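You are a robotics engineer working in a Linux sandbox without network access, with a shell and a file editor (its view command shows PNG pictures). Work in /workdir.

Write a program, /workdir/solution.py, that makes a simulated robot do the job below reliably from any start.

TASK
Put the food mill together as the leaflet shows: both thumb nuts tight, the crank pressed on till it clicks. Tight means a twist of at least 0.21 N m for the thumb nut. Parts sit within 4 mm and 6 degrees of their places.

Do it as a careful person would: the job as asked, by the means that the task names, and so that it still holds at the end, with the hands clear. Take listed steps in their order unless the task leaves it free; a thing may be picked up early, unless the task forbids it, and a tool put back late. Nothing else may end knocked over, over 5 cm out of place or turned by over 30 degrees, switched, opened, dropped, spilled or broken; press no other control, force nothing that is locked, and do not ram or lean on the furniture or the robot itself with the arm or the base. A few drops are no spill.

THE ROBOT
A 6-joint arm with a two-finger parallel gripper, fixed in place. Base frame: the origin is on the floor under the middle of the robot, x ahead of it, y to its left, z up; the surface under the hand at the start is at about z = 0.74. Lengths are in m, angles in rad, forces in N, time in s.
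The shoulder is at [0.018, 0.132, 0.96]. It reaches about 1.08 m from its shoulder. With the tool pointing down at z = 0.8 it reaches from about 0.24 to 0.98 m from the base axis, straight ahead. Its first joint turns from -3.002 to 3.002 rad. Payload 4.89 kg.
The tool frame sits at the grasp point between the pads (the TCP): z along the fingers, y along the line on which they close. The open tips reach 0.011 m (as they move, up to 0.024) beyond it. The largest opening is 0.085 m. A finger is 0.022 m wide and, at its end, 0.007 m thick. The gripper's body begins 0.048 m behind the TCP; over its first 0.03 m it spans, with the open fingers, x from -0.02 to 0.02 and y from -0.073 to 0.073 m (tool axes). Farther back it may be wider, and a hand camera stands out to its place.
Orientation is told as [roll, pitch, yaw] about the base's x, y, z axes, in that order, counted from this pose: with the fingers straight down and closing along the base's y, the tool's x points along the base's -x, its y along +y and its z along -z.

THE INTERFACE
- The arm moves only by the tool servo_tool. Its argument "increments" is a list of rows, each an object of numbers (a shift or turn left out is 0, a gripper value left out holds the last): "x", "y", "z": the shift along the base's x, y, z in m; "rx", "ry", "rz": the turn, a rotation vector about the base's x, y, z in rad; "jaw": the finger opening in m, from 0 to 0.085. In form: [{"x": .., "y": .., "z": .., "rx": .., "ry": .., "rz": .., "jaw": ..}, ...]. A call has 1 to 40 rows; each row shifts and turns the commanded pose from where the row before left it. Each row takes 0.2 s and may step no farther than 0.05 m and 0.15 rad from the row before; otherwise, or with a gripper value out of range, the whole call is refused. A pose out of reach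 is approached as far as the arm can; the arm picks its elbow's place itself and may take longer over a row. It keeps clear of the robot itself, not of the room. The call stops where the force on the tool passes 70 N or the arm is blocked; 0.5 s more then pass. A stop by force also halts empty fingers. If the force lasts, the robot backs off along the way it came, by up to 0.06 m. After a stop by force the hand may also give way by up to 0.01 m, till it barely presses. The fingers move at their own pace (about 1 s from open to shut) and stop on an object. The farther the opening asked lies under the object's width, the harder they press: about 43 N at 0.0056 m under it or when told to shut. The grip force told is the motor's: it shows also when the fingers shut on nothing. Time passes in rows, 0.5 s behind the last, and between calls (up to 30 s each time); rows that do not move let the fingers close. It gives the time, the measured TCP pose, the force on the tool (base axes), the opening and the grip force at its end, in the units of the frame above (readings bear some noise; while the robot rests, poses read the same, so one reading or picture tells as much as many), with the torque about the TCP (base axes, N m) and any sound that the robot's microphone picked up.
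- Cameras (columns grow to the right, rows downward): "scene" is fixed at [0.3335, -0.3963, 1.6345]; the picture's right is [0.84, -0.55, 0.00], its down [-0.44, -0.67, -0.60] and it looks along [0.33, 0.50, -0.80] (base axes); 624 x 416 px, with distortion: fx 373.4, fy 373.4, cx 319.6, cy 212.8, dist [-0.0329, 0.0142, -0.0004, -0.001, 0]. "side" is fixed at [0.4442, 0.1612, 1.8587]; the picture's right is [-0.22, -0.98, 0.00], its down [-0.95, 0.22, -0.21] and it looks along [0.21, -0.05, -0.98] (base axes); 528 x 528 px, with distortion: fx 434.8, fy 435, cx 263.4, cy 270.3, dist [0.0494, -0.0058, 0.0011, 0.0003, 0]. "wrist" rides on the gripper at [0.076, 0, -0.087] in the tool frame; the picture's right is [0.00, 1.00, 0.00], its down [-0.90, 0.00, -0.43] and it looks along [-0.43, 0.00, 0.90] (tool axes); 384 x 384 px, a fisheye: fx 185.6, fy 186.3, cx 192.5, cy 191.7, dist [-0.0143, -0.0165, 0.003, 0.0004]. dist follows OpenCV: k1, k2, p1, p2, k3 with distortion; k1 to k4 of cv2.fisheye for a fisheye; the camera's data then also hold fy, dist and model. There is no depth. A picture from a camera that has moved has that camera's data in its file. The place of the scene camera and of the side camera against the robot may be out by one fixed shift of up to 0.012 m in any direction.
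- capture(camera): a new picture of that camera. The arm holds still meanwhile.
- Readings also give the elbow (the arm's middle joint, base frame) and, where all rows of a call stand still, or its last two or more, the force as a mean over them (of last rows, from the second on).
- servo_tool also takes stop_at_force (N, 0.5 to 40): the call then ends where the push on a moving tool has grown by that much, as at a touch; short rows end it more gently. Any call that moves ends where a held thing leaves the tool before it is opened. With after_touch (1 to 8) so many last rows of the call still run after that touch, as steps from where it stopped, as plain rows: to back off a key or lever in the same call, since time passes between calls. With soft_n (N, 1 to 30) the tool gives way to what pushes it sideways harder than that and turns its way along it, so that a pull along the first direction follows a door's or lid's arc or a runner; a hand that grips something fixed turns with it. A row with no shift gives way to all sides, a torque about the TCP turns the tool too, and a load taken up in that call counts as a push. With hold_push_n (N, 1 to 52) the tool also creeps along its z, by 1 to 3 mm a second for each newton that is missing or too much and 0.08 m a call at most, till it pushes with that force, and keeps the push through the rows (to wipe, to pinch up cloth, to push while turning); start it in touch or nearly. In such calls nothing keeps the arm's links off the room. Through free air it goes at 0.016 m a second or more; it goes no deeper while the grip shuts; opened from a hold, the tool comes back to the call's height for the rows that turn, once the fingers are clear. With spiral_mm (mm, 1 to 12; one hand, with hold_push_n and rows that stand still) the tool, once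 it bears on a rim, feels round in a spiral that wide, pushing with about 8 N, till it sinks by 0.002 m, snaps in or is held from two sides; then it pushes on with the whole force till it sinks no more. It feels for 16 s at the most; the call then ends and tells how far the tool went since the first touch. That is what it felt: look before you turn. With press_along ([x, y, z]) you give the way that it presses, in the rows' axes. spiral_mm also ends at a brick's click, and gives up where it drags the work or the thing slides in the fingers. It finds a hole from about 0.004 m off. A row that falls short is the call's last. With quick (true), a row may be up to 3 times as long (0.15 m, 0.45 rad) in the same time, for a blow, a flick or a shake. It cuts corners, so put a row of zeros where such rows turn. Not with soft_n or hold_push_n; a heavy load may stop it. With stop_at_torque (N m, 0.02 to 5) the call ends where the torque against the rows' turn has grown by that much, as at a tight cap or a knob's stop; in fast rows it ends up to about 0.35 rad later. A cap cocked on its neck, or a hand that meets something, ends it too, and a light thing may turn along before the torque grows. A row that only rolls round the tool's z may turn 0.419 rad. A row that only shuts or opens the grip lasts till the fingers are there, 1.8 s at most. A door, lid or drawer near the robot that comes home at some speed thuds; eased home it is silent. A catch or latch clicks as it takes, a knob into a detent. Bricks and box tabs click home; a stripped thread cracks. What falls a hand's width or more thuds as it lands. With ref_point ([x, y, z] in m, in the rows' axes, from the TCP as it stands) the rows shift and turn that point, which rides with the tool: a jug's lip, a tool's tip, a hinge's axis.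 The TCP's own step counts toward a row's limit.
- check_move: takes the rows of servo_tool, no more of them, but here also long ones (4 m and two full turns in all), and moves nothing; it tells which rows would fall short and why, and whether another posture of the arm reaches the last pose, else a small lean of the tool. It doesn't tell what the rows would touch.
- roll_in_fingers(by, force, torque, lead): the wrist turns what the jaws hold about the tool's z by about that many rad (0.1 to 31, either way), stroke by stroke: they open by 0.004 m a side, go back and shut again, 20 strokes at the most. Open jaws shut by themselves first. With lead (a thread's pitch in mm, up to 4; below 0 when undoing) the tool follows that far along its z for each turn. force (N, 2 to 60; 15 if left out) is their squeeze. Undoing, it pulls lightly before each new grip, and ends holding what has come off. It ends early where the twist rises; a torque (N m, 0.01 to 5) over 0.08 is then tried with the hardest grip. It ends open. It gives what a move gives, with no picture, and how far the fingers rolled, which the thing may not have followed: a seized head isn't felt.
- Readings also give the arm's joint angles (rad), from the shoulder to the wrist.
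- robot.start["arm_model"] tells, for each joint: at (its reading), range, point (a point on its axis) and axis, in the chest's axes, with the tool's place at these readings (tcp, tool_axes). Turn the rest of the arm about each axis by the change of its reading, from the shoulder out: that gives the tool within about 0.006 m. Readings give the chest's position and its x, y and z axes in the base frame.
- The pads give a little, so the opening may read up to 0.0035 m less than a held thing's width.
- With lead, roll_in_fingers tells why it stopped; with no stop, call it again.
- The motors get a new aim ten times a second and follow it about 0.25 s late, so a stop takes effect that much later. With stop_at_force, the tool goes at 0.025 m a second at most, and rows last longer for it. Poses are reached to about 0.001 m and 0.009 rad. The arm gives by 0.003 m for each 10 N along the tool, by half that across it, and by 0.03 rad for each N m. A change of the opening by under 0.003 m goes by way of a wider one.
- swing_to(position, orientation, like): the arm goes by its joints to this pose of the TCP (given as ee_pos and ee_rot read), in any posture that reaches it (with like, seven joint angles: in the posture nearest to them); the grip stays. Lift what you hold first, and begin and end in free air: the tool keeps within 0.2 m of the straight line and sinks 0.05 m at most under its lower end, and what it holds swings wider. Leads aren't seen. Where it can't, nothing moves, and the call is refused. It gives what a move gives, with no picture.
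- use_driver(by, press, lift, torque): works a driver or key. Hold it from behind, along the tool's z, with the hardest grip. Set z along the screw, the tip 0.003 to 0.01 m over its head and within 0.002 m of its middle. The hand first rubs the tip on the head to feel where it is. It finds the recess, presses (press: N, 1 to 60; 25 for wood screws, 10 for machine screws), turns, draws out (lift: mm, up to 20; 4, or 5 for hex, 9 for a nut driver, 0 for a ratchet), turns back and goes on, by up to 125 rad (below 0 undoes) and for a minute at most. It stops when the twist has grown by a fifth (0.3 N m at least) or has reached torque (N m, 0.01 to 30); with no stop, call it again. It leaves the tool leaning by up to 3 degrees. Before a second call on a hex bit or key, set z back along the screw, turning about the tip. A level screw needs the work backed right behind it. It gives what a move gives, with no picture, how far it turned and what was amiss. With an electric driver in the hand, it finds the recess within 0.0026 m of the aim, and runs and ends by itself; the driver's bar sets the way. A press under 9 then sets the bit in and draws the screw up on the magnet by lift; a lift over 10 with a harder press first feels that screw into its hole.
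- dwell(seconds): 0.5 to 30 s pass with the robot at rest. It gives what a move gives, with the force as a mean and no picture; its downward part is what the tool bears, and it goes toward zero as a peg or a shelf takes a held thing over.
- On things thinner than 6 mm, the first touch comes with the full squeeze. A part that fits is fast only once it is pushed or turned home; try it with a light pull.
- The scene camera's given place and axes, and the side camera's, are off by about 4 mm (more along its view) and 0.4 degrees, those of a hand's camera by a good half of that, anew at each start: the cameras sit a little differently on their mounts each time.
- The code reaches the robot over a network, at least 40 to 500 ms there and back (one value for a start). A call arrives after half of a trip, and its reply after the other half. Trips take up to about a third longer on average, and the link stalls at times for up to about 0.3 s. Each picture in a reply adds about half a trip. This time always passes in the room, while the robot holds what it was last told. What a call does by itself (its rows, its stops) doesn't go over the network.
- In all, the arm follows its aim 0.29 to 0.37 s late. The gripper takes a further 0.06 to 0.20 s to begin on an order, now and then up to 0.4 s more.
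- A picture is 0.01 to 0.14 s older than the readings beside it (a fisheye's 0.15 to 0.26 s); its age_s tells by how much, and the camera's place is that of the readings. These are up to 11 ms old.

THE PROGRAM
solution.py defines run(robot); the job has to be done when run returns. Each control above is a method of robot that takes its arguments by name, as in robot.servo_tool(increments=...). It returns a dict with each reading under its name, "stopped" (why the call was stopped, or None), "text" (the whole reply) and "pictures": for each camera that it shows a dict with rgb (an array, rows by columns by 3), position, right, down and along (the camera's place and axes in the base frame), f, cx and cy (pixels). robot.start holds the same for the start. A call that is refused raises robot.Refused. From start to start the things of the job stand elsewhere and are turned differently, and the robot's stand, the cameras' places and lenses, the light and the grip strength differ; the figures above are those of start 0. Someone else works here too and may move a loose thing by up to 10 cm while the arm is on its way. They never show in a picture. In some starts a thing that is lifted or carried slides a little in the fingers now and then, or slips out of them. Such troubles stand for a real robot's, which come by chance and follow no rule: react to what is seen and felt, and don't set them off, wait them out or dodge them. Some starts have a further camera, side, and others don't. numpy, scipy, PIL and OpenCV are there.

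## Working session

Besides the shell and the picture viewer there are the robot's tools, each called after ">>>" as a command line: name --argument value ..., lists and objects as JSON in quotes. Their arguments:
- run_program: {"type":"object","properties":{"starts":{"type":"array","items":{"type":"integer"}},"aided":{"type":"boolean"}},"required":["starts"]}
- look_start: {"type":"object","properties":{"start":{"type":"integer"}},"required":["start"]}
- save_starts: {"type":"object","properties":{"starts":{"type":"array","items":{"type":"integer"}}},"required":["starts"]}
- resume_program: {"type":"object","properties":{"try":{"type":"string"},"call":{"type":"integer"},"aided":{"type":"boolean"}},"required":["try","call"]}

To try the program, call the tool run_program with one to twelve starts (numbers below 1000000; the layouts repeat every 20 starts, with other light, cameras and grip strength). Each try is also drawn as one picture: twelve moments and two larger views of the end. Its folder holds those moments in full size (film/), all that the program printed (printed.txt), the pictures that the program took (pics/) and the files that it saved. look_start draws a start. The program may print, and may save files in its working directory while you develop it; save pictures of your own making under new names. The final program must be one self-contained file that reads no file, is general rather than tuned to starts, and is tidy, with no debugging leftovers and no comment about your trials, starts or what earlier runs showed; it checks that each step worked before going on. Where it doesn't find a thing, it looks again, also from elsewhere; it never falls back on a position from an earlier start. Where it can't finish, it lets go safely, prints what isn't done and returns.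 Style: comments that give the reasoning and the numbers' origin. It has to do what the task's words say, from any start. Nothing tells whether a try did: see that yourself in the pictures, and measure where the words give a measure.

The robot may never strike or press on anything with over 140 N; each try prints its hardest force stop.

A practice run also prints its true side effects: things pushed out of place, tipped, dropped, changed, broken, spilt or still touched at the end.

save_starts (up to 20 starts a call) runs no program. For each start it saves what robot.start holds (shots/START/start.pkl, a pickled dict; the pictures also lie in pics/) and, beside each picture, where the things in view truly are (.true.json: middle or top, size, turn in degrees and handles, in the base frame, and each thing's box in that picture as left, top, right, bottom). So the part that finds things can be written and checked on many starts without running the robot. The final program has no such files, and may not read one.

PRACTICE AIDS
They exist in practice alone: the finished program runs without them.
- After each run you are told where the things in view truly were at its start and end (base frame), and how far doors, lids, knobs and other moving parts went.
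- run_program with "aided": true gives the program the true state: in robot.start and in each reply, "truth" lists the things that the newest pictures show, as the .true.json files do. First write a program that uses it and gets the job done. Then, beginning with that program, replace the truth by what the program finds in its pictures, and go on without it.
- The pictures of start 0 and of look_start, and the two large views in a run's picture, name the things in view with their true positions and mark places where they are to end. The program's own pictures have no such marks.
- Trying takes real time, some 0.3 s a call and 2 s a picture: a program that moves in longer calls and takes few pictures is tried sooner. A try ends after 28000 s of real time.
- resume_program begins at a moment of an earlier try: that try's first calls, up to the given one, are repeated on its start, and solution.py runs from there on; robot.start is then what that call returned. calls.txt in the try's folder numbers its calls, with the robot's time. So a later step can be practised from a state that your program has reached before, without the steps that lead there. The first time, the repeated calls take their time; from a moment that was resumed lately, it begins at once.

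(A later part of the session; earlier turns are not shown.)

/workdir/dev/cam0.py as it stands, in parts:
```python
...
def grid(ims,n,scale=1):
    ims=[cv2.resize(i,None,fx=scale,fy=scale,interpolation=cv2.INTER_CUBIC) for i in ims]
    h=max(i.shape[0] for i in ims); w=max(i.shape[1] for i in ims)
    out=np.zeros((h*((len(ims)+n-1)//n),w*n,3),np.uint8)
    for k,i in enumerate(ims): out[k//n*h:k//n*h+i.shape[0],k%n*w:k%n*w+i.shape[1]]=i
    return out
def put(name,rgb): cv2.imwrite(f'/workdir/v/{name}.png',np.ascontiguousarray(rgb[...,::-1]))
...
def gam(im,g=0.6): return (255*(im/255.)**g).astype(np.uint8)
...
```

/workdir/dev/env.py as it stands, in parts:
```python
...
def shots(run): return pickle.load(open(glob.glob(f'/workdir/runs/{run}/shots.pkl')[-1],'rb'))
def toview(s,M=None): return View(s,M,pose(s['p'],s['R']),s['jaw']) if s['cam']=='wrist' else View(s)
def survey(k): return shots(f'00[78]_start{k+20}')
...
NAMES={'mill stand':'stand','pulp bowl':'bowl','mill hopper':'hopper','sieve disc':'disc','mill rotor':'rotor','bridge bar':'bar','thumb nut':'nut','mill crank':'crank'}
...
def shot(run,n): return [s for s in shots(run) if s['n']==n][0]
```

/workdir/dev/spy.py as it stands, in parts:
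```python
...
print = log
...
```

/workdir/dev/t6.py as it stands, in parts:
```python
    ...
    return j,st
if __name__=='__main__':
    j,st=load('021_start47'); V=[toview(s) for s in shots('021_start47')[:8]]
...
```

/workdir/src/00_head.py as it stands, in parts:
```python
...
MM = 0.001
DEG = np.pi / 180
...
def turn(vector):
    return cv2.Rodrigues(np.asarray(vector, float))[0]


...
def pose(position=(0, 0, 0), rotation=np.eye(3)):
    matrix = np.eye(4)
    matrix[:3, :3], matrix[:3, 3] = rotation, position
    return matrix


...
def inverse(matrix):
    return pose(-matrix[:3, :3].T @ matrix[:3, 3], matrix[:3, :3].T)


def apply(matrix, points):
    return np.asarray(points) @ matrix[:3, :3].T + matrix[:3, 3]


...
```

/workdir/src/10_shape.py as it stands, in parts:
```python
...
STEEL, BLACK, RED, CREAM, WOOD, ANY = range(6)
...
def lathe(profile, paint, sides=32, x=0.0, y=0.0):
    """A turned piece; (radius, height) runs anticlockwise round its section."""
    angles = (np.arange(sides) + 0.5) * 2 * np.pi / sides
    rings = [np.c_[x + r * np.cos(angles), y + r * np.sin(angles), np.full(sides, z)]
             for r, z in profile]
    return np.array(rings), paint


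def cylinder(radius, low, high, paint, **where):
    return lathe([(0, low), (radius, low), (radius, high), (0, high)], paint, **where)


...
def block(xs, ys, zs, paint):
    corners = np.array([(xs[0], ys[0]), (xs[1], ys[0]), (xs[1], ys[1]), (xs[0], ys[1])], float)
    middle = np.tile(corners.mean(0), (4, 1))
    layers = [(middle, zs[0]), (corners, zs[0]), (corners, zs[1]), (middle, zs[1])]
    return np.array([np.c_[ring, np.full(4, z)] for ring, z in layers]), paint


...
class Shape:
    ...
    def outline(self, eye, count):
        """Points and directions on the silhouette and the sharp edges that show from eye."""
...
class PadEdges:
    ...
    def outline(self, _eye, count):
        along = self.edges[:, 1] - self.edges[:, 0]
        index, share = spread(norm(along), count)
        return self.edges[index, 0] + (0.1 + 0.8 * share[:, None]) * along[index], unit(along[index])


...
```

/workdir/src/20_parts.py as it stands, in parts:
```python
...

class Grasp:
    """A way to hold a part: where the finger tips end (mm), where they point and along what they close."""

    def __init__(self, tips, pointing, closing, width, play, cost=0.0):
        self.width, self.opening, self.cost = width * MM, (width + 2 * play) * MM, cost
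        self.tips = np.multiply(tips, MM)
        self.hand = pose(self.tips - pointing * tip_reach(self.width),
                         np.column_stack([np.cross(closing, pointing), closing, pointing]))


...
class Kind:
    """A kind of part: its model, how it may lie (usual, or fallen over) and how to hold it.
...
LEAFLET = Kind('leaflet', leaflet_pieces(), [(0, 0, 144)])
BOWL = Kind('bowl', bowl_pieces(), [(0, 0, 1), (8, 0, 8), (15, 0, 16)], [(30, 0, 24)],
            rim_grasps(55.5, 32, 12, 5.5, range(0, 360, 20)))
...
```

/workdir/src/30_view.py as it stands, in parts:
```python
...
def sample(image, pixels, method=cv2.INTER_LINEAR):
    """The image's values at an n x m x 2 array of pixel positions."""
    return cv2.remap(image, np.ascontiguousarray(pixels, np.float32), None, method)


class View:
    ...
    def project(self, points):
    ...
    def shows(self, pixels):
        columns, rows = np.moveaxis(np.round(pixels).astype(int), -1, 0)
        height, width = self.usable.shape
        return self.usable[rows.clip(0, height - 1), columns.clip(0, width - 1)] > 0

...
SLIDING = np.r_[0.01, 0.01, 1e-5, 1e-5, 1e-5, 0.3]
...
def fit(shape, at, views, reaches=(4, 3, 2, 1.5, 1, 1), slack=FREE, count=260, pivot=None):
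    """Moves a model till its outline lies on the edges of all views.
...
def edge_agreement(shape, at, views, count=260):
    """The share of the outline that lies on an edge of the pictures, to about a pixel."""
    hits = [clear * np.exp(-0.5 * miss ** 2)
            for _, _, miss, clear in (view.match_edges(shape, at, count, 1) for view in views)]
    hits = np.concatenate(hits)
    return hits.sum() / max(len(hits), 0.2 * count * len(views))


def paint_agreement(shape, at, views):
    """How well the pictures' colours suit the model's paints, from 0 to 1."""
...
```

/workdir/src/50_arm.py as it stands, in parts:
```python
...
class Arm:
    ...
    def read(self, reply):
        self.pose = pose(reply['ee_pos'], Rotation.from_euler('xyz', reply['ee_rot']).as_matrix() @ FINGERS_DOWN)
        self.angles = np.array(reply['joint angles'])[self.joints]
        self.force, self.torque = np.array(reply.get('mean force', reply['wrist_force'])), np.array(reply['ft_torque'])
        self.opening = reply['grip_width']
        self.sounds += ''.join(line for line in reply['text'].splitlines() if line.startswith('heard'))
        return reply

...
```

```bash
cd /workdir; dev/brief.sh runs/022_*  | cut -c1-150
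```

```text
== runs/022_start40
mount [-0.0001  0.0025  0.0025] [-0.0034  0.0048 -0.0016] stand [0.6046 0.1957 0.74  ] False [0.79, 0.84, 0.77, 0.72, 0.79]
26: bowl [ 0.7 -1.8 14.7] 0.4 edge 0.84 
55: hopper [ 0.6 -0.2 70.6] 0.1 edge 0.86  pecks 12
131: sieve disc [-0.1 -0.7 75.2] 0.4 edge 0.72 
163: rotor [-0.4 -0.8 79.1] 0.3 edge 0.77 
198: bridge bar [ 0.3 0.1 135.6] 0.4 edge 0.85 
#242 Setback: the fingers met something at the thumb nut.
#256 Setback: the fingers met something at the thumb nut.
230: thumb nut [-90.7 0.7 146. ] 6.2 edge 0.79 
306: thumb nut [ 89.5 -0.1 146.3] 4.1 edge 0.80 
   #378  w 0.0219 25.5 heard: snap | stopped in row 8: the force on the tool changed by as much as was asked; the commanded pose now lies on the row's
356: crank [ 2.6 -1.2 165. ] 1.8 edge 0.81 
The food mill is together: both thumb nuts are tight and the crank has clicked on.
== runs/022_start41
mount [-0.0013  0.0008 -0.0004] [-0.0029  0.0031  0.0008] stand [ 0.7045 -0.0054  0.7394] True [0.74, 0.79, 0.76, 0.75, 0.82]
#34  hover [0.5877 0.3144 0.7505] 0.3 0.03 
#34 Setback: the bowl is no longer where it was.
#42  near bowl [(0.38, [0.6485, 0.3481, 0.7488], 13), (0.37, [0.6459, 0.3643, 0.7473], 24)]
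#55  hold [ 0.1 -1.4  4.5] [ 3.   0.2 -0.3] edge 0.29 -> 0.88 WIDE 
26: bowl [-1.2 -0.5 15. ] 0.1 edge 0.82 
71: hopper [ 1.4 -0.3 70.2] 0.3 edge 0.87  downs 2
107: sieve disc [ 0.2 -1.3 74.6] 0.6 edge 0.79  downs 2
139: rotor [ 0.4 -0.1 79.4] 0.3 edge 0.69 
175: bridge bar [ -0.1 -1.9 135.5] 1.3 edge 0.78  pecks 3
   #229  w 0.0 30.4 heard: thud | stopped in row 14: the held thing left the tool; the commanded pose is now the measured one
#229 Setback: the arm stopped on its way.
#238  near thumb nut [(0.52, [0.727, -0.0351, 0.9071], 85), (0.47, [0.7292, -0.0319, 0.9091], 85)]
#244  near thumb nut [(0.31, [0.7495, -0.0447, 0.8351], 95), (0.3, [0.735, -0.043, 0.8594], 98)]
215: thumb nut [-89.6 0.4 145.9] 5.2 edge 0.72 
#308 Setback: the fingers met something at the thumb nut.
#322 Setback: the fingers met something at the thumb nut.
#330  grasp 7.4585033350581655 106 13
296: thumb nut [ 90.2 -1.5 146.1] 1.9 edge 0.75 
   #397  w 0.0219 37.9 the tool went since the first touch: [0.0002, -0.0004, -0.0007] | heard: snap | stopped in row 3: it sank and bears again, or i
376: crank [ -2.7 -0.7 164.5] 2.1 edge 0.72 
The food mill is together: both thumb nuts are tight and the crank has clicked on.
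== runs/022_start43
mount [ 0.0009  0.0003 -0.0023] [-0.001   0.004  -0.0018] stand [0.6837 0.1517 0.74  ] True [0.78, 0.75, 0.77, 0.7, 0.78]
26: bowl [ 0.4 -0.3 14.2] 0.3 edge 0.84 
55: hopper [-0.2 0.2 69.9] 0.2 edge 0.81 
87: sieve disc [ 0.7 -0.7 74.2] 0.2 edge 0.76 
115: rotor [-0.3 -0. 78.7] 0.3 edge 0.73 
151: bridge bar [ 0.4 1.4 134.6] 1.9 edge 0.80 
#195 Setback: the fingers met something at the thumb nut.
183: thumb nut [-89.3 0.5 145.3] 3.5 edge 0.74 
#253  grasp inf None None
#253  grasp inf None None
#253  grasp 12.447973587088317 39 19
#272  grasp 10.973716515663519 141 46
247: thumb nut [ 90.1 -0.4 145.5] 4.7 edge 0.75 
#326 Setback: the fingers met something at the crank.
   #350  w 0.0221 23.1 heard: snap | stopped in row 8: the force on the tool changed by as much as was asked; the commanded pose now lies on the row's
314: crank [ -0.5 0.5 163.3] 0.3 edge 0.71 
The food mill is together: both thumb nuts are tight and the crank has clicked on.
== runs/022_start44
mount [ 0.0004  0.0024 -0.0034] [-0.0042  0.007   0.0033] stand [ 0.571  -0.0581  0.74  ] True [0.71, 0.72, 0.73, 0.66, 0.71]
26: bowl [ 0.4 -0.2 14. ] 0.8 edge 0.74 
55: hopper [ 0.6 -0.1 69.5] 0.3 edge 0.81 
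87: sieve disc [ 0.5 0.2 74.4] 0.1 edge 0.66 
115: rotor [ 0.5 0.3 78.4] 0.4 edge 0.73 
147: bridge bar [ 0.1 -0.4 135.5] 0.4 edge 0.70 
#191 Setback: the fingers met something at the thumb nut.
179: thumb nut [-90.6 0.4 145.3] 4.7 edge 0.69 
243: thumb nut [ 89.5 1.1 145.7] 5.4 edge 0.69 
#310  hold [-0.  -0.5  0.3] [-0.6 -0.6  0.1] edge 0.43 -> 0.51 WIDE 
   #319  w 0.0221 36.8 heard: snap | stopped in row 7: the force on the tool changed by as much as was asked; the commanded pose now lies on the row's
297: crank [ -1.8 -1.2 163.6] 1.6 edge 0.71 
The food mill is together: both thumb nuts are tight and the crank has clicked on.
== runs/022_start46
mount [-0.0013  0.0019 -0.0029] [-0.0041  0.0072  0.0008] stand [0.4914 0.1836 0.7397] True [0.78, 0.81, 0.74, 0.74, 0.8]
26: bowl [ 1.8 -0.6 13.8] 0.7 edge 0.83  downs 2
59: hopper [ 0.3 0.5 69.4] 0.2 edge 0.86 
91: sieve disc [ 0.8 -0.4 73.7] 0.2 edge 0.77 
119: rotor [ 0.2 0.3 78.2] 0.3 edge 0.74 
152: bridge bar [ -0.7 -0.2 135. ] 1.2 edge 0.84 
184: thumb nut [-90.5 -0.1 145.6] 5.2 edge 0.80 
#244 Setback: the fingers met something at the thumb nut.
232: thumb nut [ 89.7 -0.8 145.4] 4.5 edge 0.75 
#304  grasp 19.98793724582136 22 23
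#306  hover [0.6021 0.0014 0.75  ] 81.4 0.36 
#308  hover [0.6022 0.0014 0.7501] 80.9 0.37 
#313  mill [ 0.1  0.6 -0. ] -0.06 edge 0.35 
#315  mill [ 0.1 -0.  -0. ] 0.12 edge 0.42 
   #320  w 0.0236 29.2 heard: snap | stopped in row 9: the force on the tool changed by as much as was asked; the commanded pose now lies on the row's
298: crank [ -2.6 0.9 163.5] 1.5 edge 0.80 
The food mill is together: both thumb nuts are tight and the crank has clicked on.
== runs/022_start48
mount [0.0003 0.0003 0.0021] [-0.0018  0.0032  0.0053] stand [ 0.6538 -0.0074  0.7401] True [0.77, 0.82, 0.76, 0.75, 0.79]
26: bowl [ 0.9 1.1 14.6] 0.7 edge 0.81  downs 2
59: hopper [-0.2 -0.1 70.1] 0.2 edge 0.82 
91: sieve disc [ 0.2 -0.6 74.8] 0.2 edge 0.64 
119: rotor [-0.1 0.2 79. ] 0.2 edge 0.73 
151: bridge bar [ -0. 0.3 135.3] 0.4 edge 0.87  pecks 2
#195  hover [ 0.5662 -0.3047  0.7511] 1.6 0.0 
#195 Setback: the thumb nut is no longer where it was.
#203  near thumb nut [(0.11, [0.5918, -0.3715, 0.7621], 128), (0.1, [0.5888, -0.3551, 0.7554], 56)]
187: thumb nut [-90.8 -0.2 145.7] 6.5 edge 0.77 
255: thumb nut [ 89.6 -0.1 145.8] 2.6 edge 0.80 
   #331  w 0.022 26.5 heard: snap | stopped in row 8: the force on the tool changed by as much as was asked; the commanded pose now lies on the row's 
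309: crank [ -1.3 1.2 163.8] 1.1 edge 0.80 
The food mill is together: both thumb nuts are tight and the crank has clicked on.
== runs/022_start50
crank 0.482482744171941 [ 0.831  -0.3541  0.7705]
mount [ 0.0002 -0.0001  0.0048] [ 0.001   0.0032 -0.001 ] stand [ 0.658  -0.0212  0.7397] True [0.77, 0.79, 0.77, 0.72, 0.81]
26: bowl [-0.4 -0.5 14.5] 0.2 edge 0.84 
55: hopper [ 0.6 0.2 70.1] 0.0 edge 0.80 
87: sieve disc [ 0.9 0.5 74.3] 0.3 edge 0.65 
115: rotor [-0.3 -0.9 78.6] 0.2 edge 0.72 
148: bridge bar [ -1.4 -0.6 135.1] 0.8 edge 0.81  downs 2
#197  hold [-0.2  0.3  8.9] [-0.2 -3.9  0. ] edge 0.16 -> 0.78 WIDE 
#205 Setback: the thumb nut is not in the fingers as it should be.
184: thumb nut [-90.1 -1. 145.5] 4.4 edge 0.74 
#248  hover [ 0.6724 -0.4445  0.7506] 2.4 0.0 
#248 Setback: the thumb nut is no longer where it was.
240: thumb nut [ 89.6 -0.8 145.4] 2.2 edge 0.79 
#314  grasp 16.15621528404415 168 46
#320 Setback: the fingers met something at the crank.
#328  grasp 18.37722424086728 155 34
#334 Setback: the fingers met something at the crank.
#342  grasp 19.754100180343226 187 32
#348 Setback: the fingers met something at the crank.
#356  grasp 20.25062938382205 153 47
   #361  w 0.0294 22.7 stopped in row 1: the held thing left the tool; the commanded pose is now the measured one
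#361 Setback: the crank is not in the fingers as it should be.
#370  near crank [(0.57, [0.8333, -0.3553, 0.7631], 77), (0.57, [0.8332, -0.3554, 0.7639], 81)]
#370  grasp 21.383078025065974 142 34
   #377  w 0.0 16.2 stopped in row 2: the held thing left the tool; the commanded pose is now the measured one
#377 Setback: the crank is not in the fingers as it should be.
#386  grasp 23.066577030074605 172 39
#393 Setback: the crank is not in the fingers as it should be.
#402  near crank [(0.56, [0.8411, -0.3348, 0.7664], 132), (0.45, [0.8396, -0.3373, 0.7554], 92)]
#402  grasp inf None None
#402  grasp inf None None
#402  grasp 23.792047526076214 131 16
#409 Setback: the crank is not in the fingers as it should be.
#418  near crank [(0.42, [0.8416, -0.3385, 0.7741], 140), (0.35, [0.8384, -0.3364, 0.7589], 84)]
#418  near crank [(0.54, [0.8441, -0.3353, 0.7696], 136), (0.42, [0.8416, -0.3385, 0.7741], 140)]
#418  grasp inf None None
#418  grasp inf None None
#418  grasp 25.916349764491073 263 47
   #426  w 0.0001 18.3 heard: thud | stopped in row 26: the held thing left the tool; the commanded pose is now the measured one
#426 Setback: the arm stopped on its way.
#435  near crank [(0.21, [0.8132, 0.2565, 0.758], 96), (0.21, [0.8132, 0.2563, 0.758], 96)]
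#435  near crank [(0.35, [0.8163, 0.2041, 0.8149], 162), (0.33, [0.844, 0.1939, 0.7676], 108)]
#441  near crank [(0.23, [0.8168, 0.2888, 0.7494], 82), (0.23, [0.8168, 0.2193, 0.7494], 81)]
#441  near crank [(0.43, [0.8276, 0.1558, 0.8259], 165), (0.4, [0.8374, 0.2016, 0.7694], 102)]
#463  near crank [(0.42, [0.8811, -0.4201, 0.7586], 80), (0.4, [0.8803, -0.3982, 0.7604], 80)]
#463  near crank [(0.42, [0.8811, -0.4201, 0.7586], 80), (0.41, [0.8804, -0.3651, 0.7568], 79)]
#470  grasp 20.416987955547498 156 24
   #486  w 0.0241 22.6 heard: snap | stopped in row 8: the force on the tool changed by as much as was asked; the commanded pose now lies on the row's
308: crank [ -3.2 -0.6 164.5] 1.7 edge 0.78 
The food mill is together: both thumb nuts are tight and the crank has clicked on.
== runs/022_start51
mount [-0.0013  0.0031 -0.001 ] [ 0.0007 -0.0018 -0.003 ] stand [0.6471 0.0797 0.7403] True [0.7, 0.75, 0.72, 0.7, 0.76]
26: bowl [-0.8 0.2 14.5] 0.5 edge 0.80 
54: hopper [ 0.1 -1.2 69.7] 0.1 edge 0.84  pecks 3
95: sieve disc [-0.2 -1.8 74. ] 0.4 edge 0.69  downs 2
127: rotor [ 0.2 -0.1 78.6] 0.2 edge 0.72 
#230 Setback: the bridge bar does not go down.
160: bridge bar [ 0.1 -0.9 135.2] 1.4 edge 0.76  pecks 8 downs 9
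259: thumb nut [-90.1 -0.8 145.8] 0.6 edge 0.70 
309: thumb nut [ 89.8 -0.8 145.5] 5.6 edge 0.73 
   #389  w 0.0221 23.7 heard: snap | stopped in row 9: the force on the tool changed by as much as was asked; the commanded pose now lies on the row's
367: crank [ 1.6 -0.5 164.2] 1.2 edge 0.73 
The food mill is together: both thumb nuts are tight and the crank has clicked on.
== runs/022_start52
mount [-0.001   0.0012 -0.0011] [-0.0049  0.0018 -0.0003] stand [0.6508 0.1222 0.7396] True [0.73, 0.79, 0.75, 0.68, 0.76]
26: bowl [-0.6 -1.2 14.5] 0.1 edge 0.85 
58: hopper [-0.1 0.4 69.8] 0.0 edge 0.80  pecks 2
94: sieve disc [-0.5 -0.5 74.7] 0.6 edge 0.66 
126: rotor [ 1. -0.7 79. ] 0.2 edge 0.70 
159: bridge bar [ -0.4 0. 135.1] 0.3 edge 0.81  pecks 4 downs 2
#219 Setback: the fingers met something at the thumb nut.
#233 Setback: the fingers met something at the thumb nut.
207: thumb nut [-89.7 -0.4 146.1] 1.9 edge 0.70 
285: thumb nut [ 89.1 -0.3 145.7] 2.5 edge 0.76 
   #364  w 0.0219 23.8 the tool went since the first touch: [0.0006, 0.0003, -0.0008] | heard: snap | stopped in row 3: it sank and bears again, or is
343: crank [ -2.4 -0.5 164. ] 1.9 edge 0.75 
The food mill is together: both thumb nuts are tight and the crank has clicked on.
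== runs/022_start53
mount [ 0.0012  0.0005 -0.0009] [-0.004   0.0014 -0.0017] stand [0.7038 0.0274 0.7399] True [0.68, 0.73, 0.69, 0.66, 0.72]
26: bowl [-0.4 0.4 14.3] 0.3 edge 0.79 
57: hopper [ 0.6 -0.2 69.7] 0.2 edge 0.78  pecks 2
93: sieve disc [ 0.2 -0.1 74.3] 0.6 edge 0.66 
#172 Setback: the rotor does not go down.
123: rotor [-0.3 -0.9 78.3] 0.4 edge 0.67  pecks 2 downs 8
193: bridge bar [ 0.4 -1.3 135.2] 0.8 edge 0.76  pecks 3
#245 Setback: the fingers met something at the thumb nut.
#259 Setback: the fingers met something at the thumb nut.
233: thumb nut [-90.3 1.1 145.3] 6.4 edge 0.69 
#319  grasp 7.506623318694121 50 14
313: thumb nut [ 89. -0.1 145.6] 2.7 edge 0.74 
   #385  w 0.022 33.9 heard: snap | stopped in row 8: the force on the tool changed by as much as was asked; the commanded pose now lies on the row's 
363: crank [ 2.2 -1.3 164.6] 2.2 edge 0.72 
The food mill is together: both thumb nuts are tight and the crank has clicked on.
== runs/022_start56
mount [ 0.0015  0.002  -0.0053] [-0.0039  0.0015  0.001 ] stand [0.6455 0.1127 0.7402] True [0.75, 0.79, 0.75, 0.73, 0.8]
26: bowl [-0.8 0.6 14.7] 0.2 edge 0.86 
54: hopper [ 0.3 0.1 70. ] 0.1 edge 0.81 
86: sieve disc [ 0. -0.1 75.6] 0.9 edge 0.68 
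114: rotor [ 0.1 0.1 78.7] 0.7 edge 0.71 
147: bridge bar [ -0.4 0.6 135.5] 0.2 edge 0.81 
179: thumb nut [-90. 0.3 145.6] 0.8 edge 0.75 
#243 Setback: the fingers met something at the thumb nut.
231: thumb nut [ 89. -0. 146.] 2.4 edge 0.78 
   #319  w 0.0221 35.7 heard: snap | stopped in row 6: the force on the tool changed by as much as was asked; the commanded pose now lies on the row's
297: crank [ -1.8 0. 164.4] 0.3 edge 0.77 
The food mill is together: both thumb nuts are tight and the crank has clicked on.
== runs/022_start57
mount [-0.0009 -0.0004  0.0011] [-0.0001  0.0012  0.0013] stand [0.3598 0.54   0.7393] True [0.74, 0.8, 0.73, 0.72, 0.76]
26: bowl [-0.9 -1.7 14.3] 0.5 edge 0.84 
55: hopper [-0. -0.1 69.5] 0.1 edge 0.83 
87: sieve disc [ 0.6 -0.1 74.3] 0.2 edge 0.69 
116: rotor [-1.6 -0.2 77.8] 0.1 edge 0.73  downs 2
152: bridge bar [ -0.2 -0.2 134.9] 0.8 edge 0.82  pecks 2
188: thumb nut [-89.6 -0. 145.4] 2.5 edge 0.74 
#244  grasp inf None None
#244  grasp inf None None
#244  grasp 11.272081544604509 145 10
#262  grasp 8.548422218987902 141 46
#271  mill [-2.3 -1.4  0. ] 1.07 edge 0.16 
#277 Setback: the stand was not where it had been.
#281  mill [-1.1 -1.6  0. ] 0.09 edge 0.16 
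#287 Setback: the stand was not where it had been.
238: thumb nut [ 90.2 0.5 145.4] 5.0 edge 0.76 
#360 Setback: the fingers met something at the crank.
#374 Setback: the fingers met something at the crank.
#388 Setback: the fingers met something at the crank.
#396  grasp 8.393784435350435 6 29
   #403  w 0.0 27.7 stopped in row 2: the held thing left the tool; the commanded pose is now the measured one
#403 Setback: the crank is not in the fingers as it should be.
#418  grasp 17.179619424973218 139 36
   #434  w 0.0237 34.0 heard: snap | stopped in row 7: the force on the tool changed by as much as was asked; the commanded pose now lies on the row's
348: crank [ -2. -0.2 163.7] 1.4 edge 0.76 
The food mill is together: both thumb nuts are tight and the crank has clicked on.
```

```bash
cd /workdir; cp -r src old/src_c; cd dev; python3 - <<'EOF'
from env import *
L=[(40,242),(41,308),(43,195),(44,191),(46,244),(52,219),(53,245),(56,243),(43,326),(50,320),(57,360),(57,388)]
ims=[]
for k,n in L:
    s=shot(f'022_start{k}',n); im=gam(s['rgb'],.7)[60:300,72:312].copy(); im=cv2.resize(im,None,fx=1.6,fy=1.6,interpolation=cv2.INTER_CUBIC); cv2.putText(im,f'{k} {n} z{s["p"][2]:.4f}',(3,14),0,.5,(255,255,0)); ims.append(im)
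put('a',grid(ims,4))
EOF
```

```text
(no output)
```

View /workdir/v/a.png

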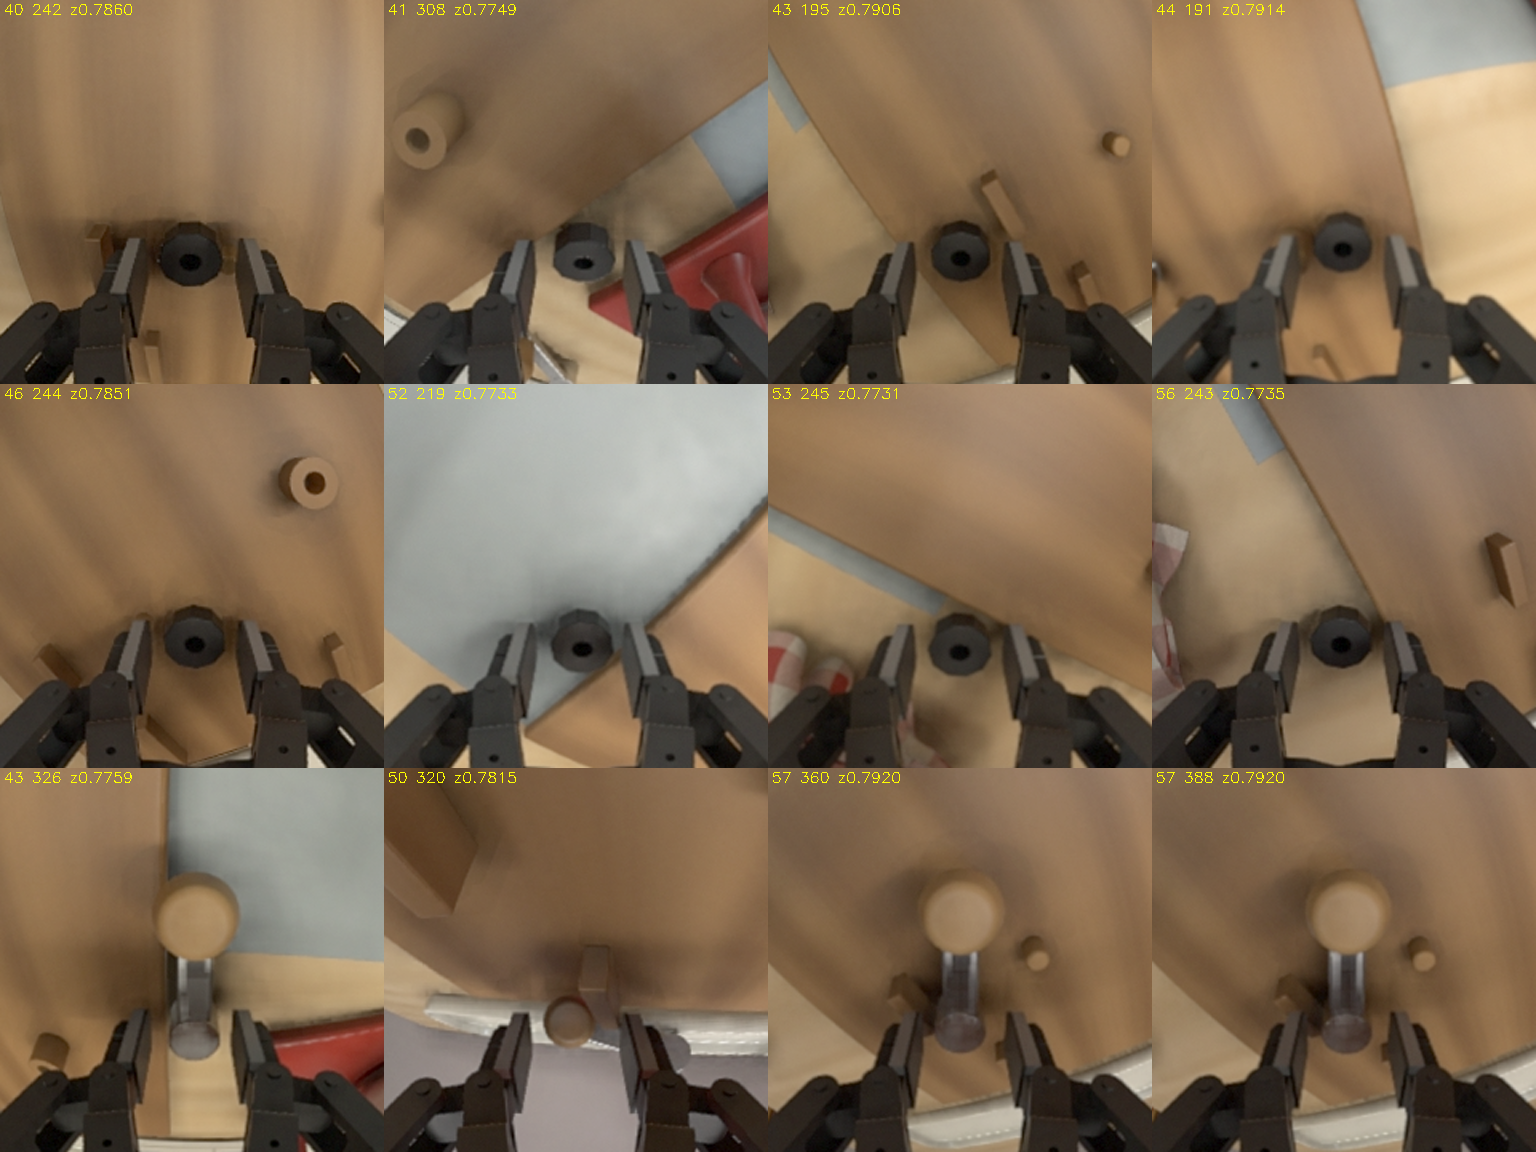

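```bash
cd /workdir/dev; cat > m4.py <<'EOF'
from env import *
def calibrated(run):
    S=[s for s in shots(run) if s['cam']=='wrist']; M=[s['mount'] for s in S if 'mount' in s][-1]
    return [(s['n'],toview(s,M)) for s in S]
def ortho(v,at,xs,ys,z,ppm):
    gx,gy=np.meshgrid(np.arange(xs[0],xs[1],1/ppm),np.arange(ys[1],ys[0],-1/ppm))
    uv=v.project(apply(at,np.stack([gx,gy,gx*0+z],-1)*MM)); im=gam(sample(v.rgb,uv,cv2.INTER_CUBIC),.7).copy()
    for x in range(int(np.ceil(xs[0]/10))*10,xs[1],10):
        for y in range(int(np.ceil(ys[0]/10))*10,ys[1],10):
            cv2.circle(im,(round((x-xs[0])*ppm),round((ys[1]-y)*ppm)),1+(x%50==0 and y%50==0)*2,(0,0,255) if x or y else (0,255,0),-1)
    return im
if __name__=='__main__':
    seen={}
    for k in range(20):
        for s in survey(k):
            for t in s['truth'] or []:
                if t['name'] not in NAMES: seen.setdefault(t['name'],{})[k]=t
    for n,d in seen.items(): print(n,len(d),list(d.values())[0]['size'])
    for k in range(20):
        lf=seen['food mill leaflet'][k]; R=turn(Z*(lf['yaw']+90)*DEG)
        print(k,*[((R.T@(np.array(t['centre'])-lf['centre'])*1e3).round()[:2],t['yaw']-lf['yaw']) for n in ('mill parts board','long white dish','bowl board') for t in [seen[n].get(k)] if t])
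    at=pose((.625,-.16,.74))
    V=calibrated('022_start46'); c=apply(at,(0,0,.01))
    W=[v for n,v in V if n in (8,10,12)]
    put('a',grid([ortho(v,at,(-145,290),(-200,130),10,1.8) for v in W[:2]],2))
EOF
python3 m4.py
```

```text
bowl board 20 [0.28, 0.33, 0.01]
mill parts board 20 [0.28, 0.33, 0.028]Traceback (most recent call last):
  File "/workdir/dev/m4.py", line 18, in <module>
    for n,d in seen.items(): print(n,len(d),list(d.values())[0]['size'])
                                            ~~~~~~~~~~~~~~~~~~~^^^^^^^^
KeyError: 'size'
```

View /workdir/v/a.png

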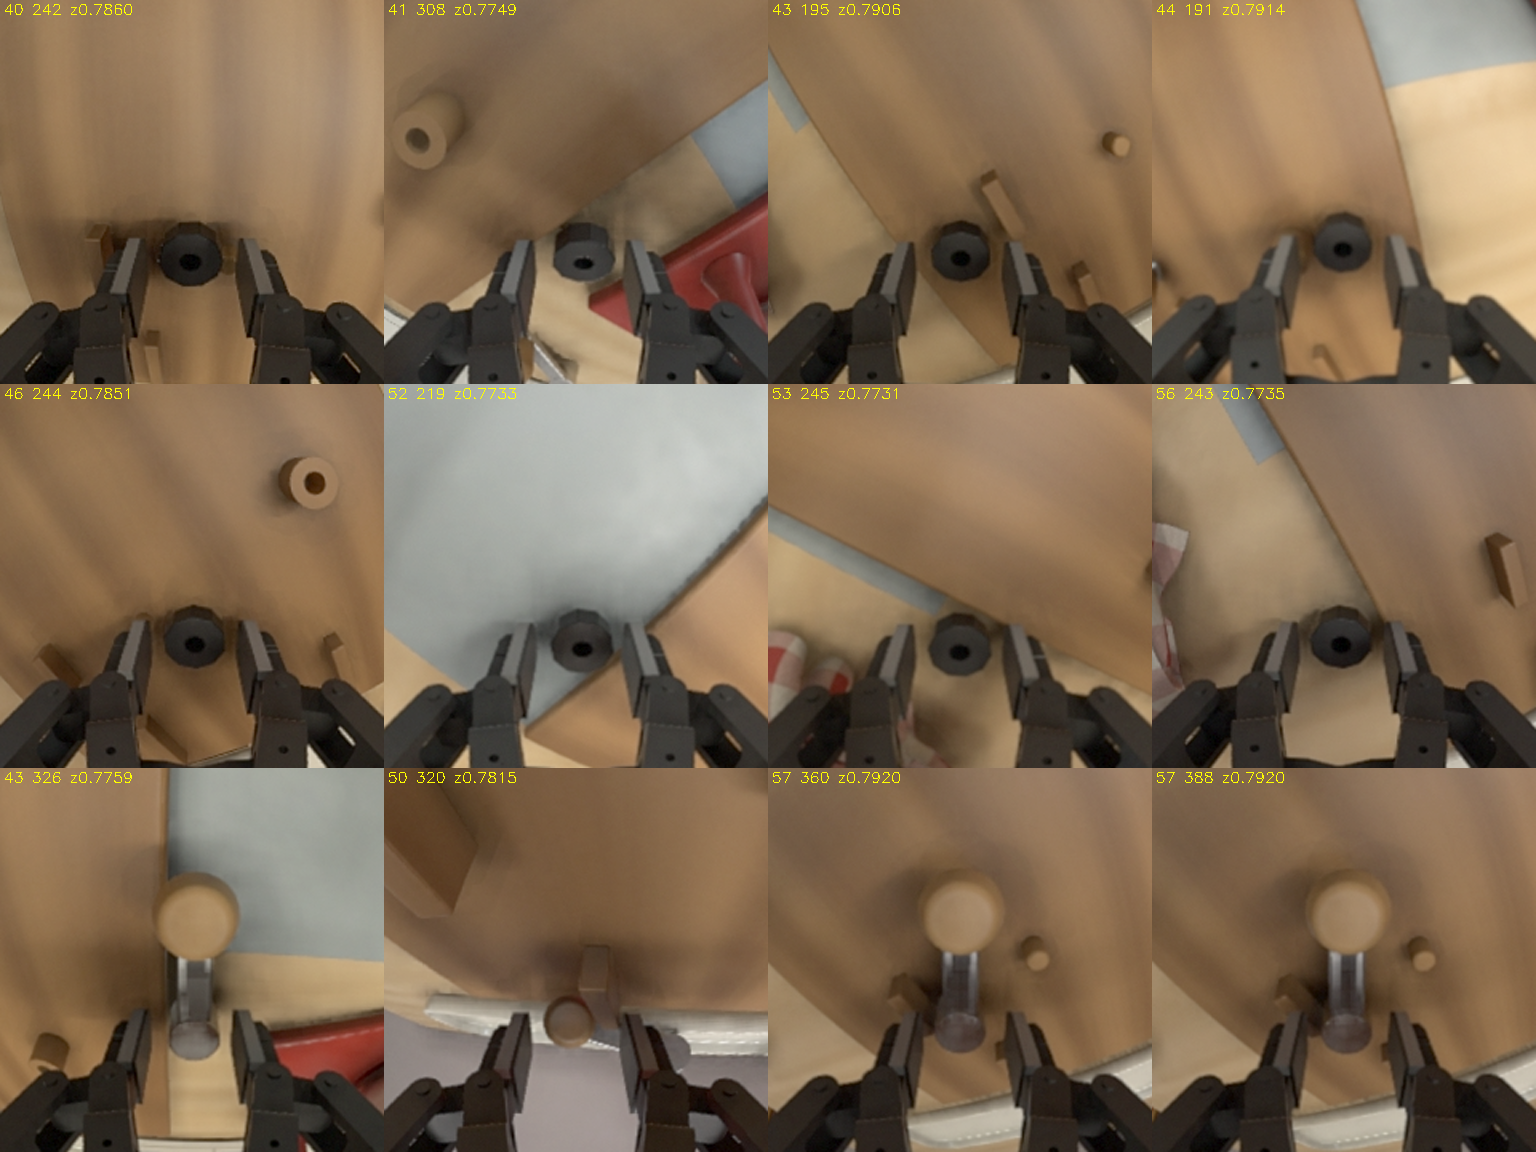

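```bash
cd /workdir/dev; sed -i "s/\[0\]\['size'\])/[0].get('size'))/" m4.py; python3 - <<'EOF'
s=open('m4.py').read()
s=s[:s.index("    W=[v for")]+'''    # median of all later pictures, drawn on the plane of the board's top
    def med(z,xs=(-145,290),ys=(-200,130),ppm=2.0):
        gx,gy=np.meshgrid(np.arange(xs[0],xs[1],1/ppm),np.arange(ys[1],ys[0],-1/ppm))
    W=[v for n,v in V if n in (10,236)]
    put('a',grid([ortho(v,at,(-175,280),(-190,150),10,1.7) for v in W[:2]],2))
'''
open('m4.py','w').write(s)
EOF
python3 m4.py | sed 's/array//g'
```

```text
bowl board 20 [0.28, 0.33, 0.01]
mill parts board 20 [0.28, 0.33, 0.028]
checked tea towel 20 None
long white dish 20 [0.29, 0.09, 0.016]
food mill leaflet 20 [0.42, 0.193, 0.265]
blue t-shirt 20 None
green jar cloth 16 None
0 (([-299., -353.]), -2.0) (([ -37., -431.]), 4.0) (([-306.,  247.]), 1.0)
1 (([-295., -305.]), 0.0) (([ -75., -375.]), 0.0) (([-285.,  308.]), 3.0)
2 (([-295., -305.]), 0.0) (([ -75., -375.]), 0.0) (([-325.,  300.]), -2.0)
3 (([-289., -303.]), 0.0) (([ -68., -374.]), 0.0) (([-298.,  313.]), 0.0)
4 (([-295., -305.]), 0.0) (([ -75., -375.]), 0.0) (([-294.,  313.]), 3.0)
5 (([-295., -305.]), 0.0) (([ -75., -375.]), 0.0) (([-301.,  315.]), 1.0)
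6 (([-295., -305.]), 0.0) (([ -75., -375.]), 0.0) (([-280.,  314.]), 1.0)
7 (([-295., -305.]), 0.0) (([ -40., -382.]), -8.0) (([-296.,  306.]), 0.0)
8 (([-299., -301.]), 1.0) (([ -30., -384.]), 16.0) (([-282.,  274.]), -2.0)
9 (([-295., -305.]), 0.0) (([ -75., -375.]), 0.0) (([-319.,  310.]), 4.0)
10 (([-299., -318.]), 1.0) (([ -63., -382.]), 1.0) (([-292.,  319.]), 0.0)
11 (([-279., -337.]), 1.0) (([ -58., -403.]), 1.0) (([-301.,  279.]), 3.0)
12 (([-324., -345.]), 0.0) (([ -80., -405.]), -1.0) (([-288.,  279.]), -1.0)
13 (([-295., -305.]), 0.0) (([ -52., -415.]), -6.0) (([-297.,  315.]), -1.0)
14 (([-295., -305.]), 0.0) (([ -75., -375.]), 0.0) (([-288.,  284.]), -5.0)
15 (([-288., -341.]), 0.0) (([ -68., -411.]), 0.0) (([-298.,  269.]), 4.0)
16 (([-295., -305.]), 0.0) (([ -75., -375.]), 0.0) (([-314.,  290.]), 9.0)
17 (([-305., -301.]), 0.0) (([ -75., -375.]), 0.0) (([-300.,  298.]), -3.0)
18 (([-295., -305.]), 0.0) (([ -40., -393.]), 10.0) (([-295.,  305.]), 0.0)
19 (([-301., -317.]), 4.0) (([ -68., -401.]), 0.0) (([-301.,  236.]), 0.0)
```

View /workdir/v/a.png

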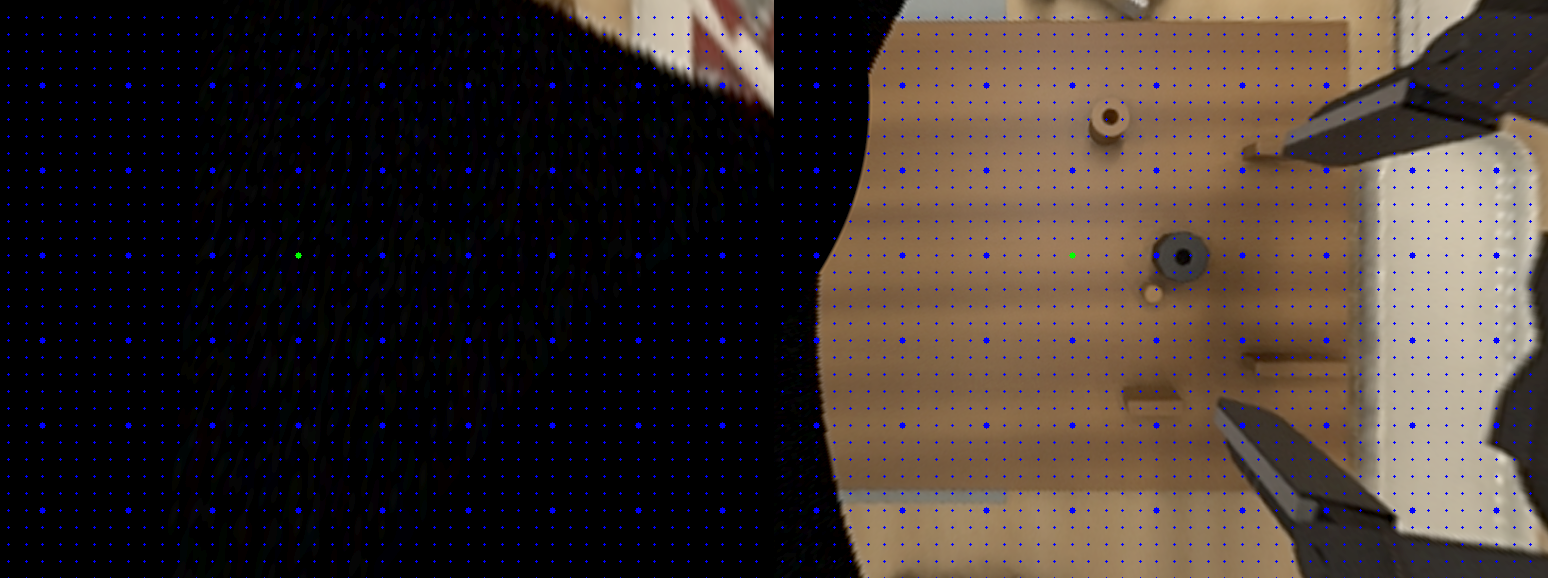

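```bash
cd /workdir; python3 - <<'EOF'
p='src/20_parts.py'; s=open(p).read()
s=s.replace('''class Grasp:''','''def rack_pieces():
    """The board with the pegs and rests that the small parts are kept on."""
    return [block((-164.5, 164.5), (-139.5, 139.5), (0, 10), WOOD),
            lathe([(10.5, 10), (10.5, 28), (4.5, 28), (4.5, 10)], WOOD, 16, 20, 75),
            cylinder(5, 10, 22, WOOD, sides=16, x=45, y=-20), block((30, 60), (-82, -74), (10, 28), WOOD),
            block((100, 150), (-64, -56), (10, 24), WOOD), block((100, 150), (56, 64), (10, 24), WOOD)]


def dish_pieces():
    """A saucer, drawn out to 90 by 290 mm."""
    rings, paint = lathe([(0, 0), (22, 0), (30, 14.5), (27.5, 16), (20, 4), (0.1, 4), (0, 4)], CREAM, 24)
    return [(rings + np.sign(rings) * (15, 115, 0), paint)]


class Grasp:''')
s=s.replace("BOWL = Kind(","RACK = Kind('parts board', rack_pieces(), [(0, 0, 144)])\nDISH = Kind('dish', dish_pieces(), [(0, 0, 45)])\nBOWL = Kind(")
open(p,'w').write(s)
EOF
cd dev; cat > m5.py <<'EOF'
from m4 import *
def over(v,L,scale=2):
    im=gam(cv2.resize(v.rgb,None,fx=scale,fy=scale,interpolation=cv2.INTER_CUBIC),.7).copy()
    for sh,at in L:
        p,_=sh.outline(apply(inverse(at),v.eye),700); p=apply(at,p); uv=v.project(p)
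        for q in (uv[v.shows(uv)]+.5)*scale-.5:
            x,y=np.round(q).astype(int); im[y:y+2,x]=(0,255,0)
    return im
if __name__=='__main__':
    V=dict(calibrated('022_start46')); W=[V[n] for n in (154,156,158,234,236,238)]
    at=fit(RACK.shape,pose((.625,-.16,.74)),W,slack=SLIDING,count=600); d=fit(DISH.shape,pose((.845,-.23,.74)),W,slack=SLIDING,count=600)
    print(at[:3,3]*1e3,edge_agreement(RACK.shape,at,W),paint_agreement(RACK.shape,at,W),d[:3,3]*1e3,edge_agreement(DISH.shape,d,W),paint_agreement(DISH.shape,d,W))
    U=dict(calibrated('022_start48')); U=[U[n] for n in (257,259,261)]; e=fit(DISH.shape,pose((.94,-.39,.74),turn(Z*16*DEG)),U,(12,8,6,4,3,2,1,1),slack=SLIDING,count=600); print(e[:3,3],edge_agreement(DISH.shape,e,U))
    put('a',grid([over(V[238],[(RACK.shape,at),(DISH.shape,d)])[:600],over(U[1],[(DISH.shape,e)])[:600]],2))
EOF
python3 m5.py
```

```text
[ 624.27 -160.48  739.99] 0.6661751431513729 0.8977631206275852 [ 844.83 -229.44  740.  ] 0.7259917232679505 0.9837253646642872
[ 0.93 -0.4   0.74] 0.2333176497490657
```

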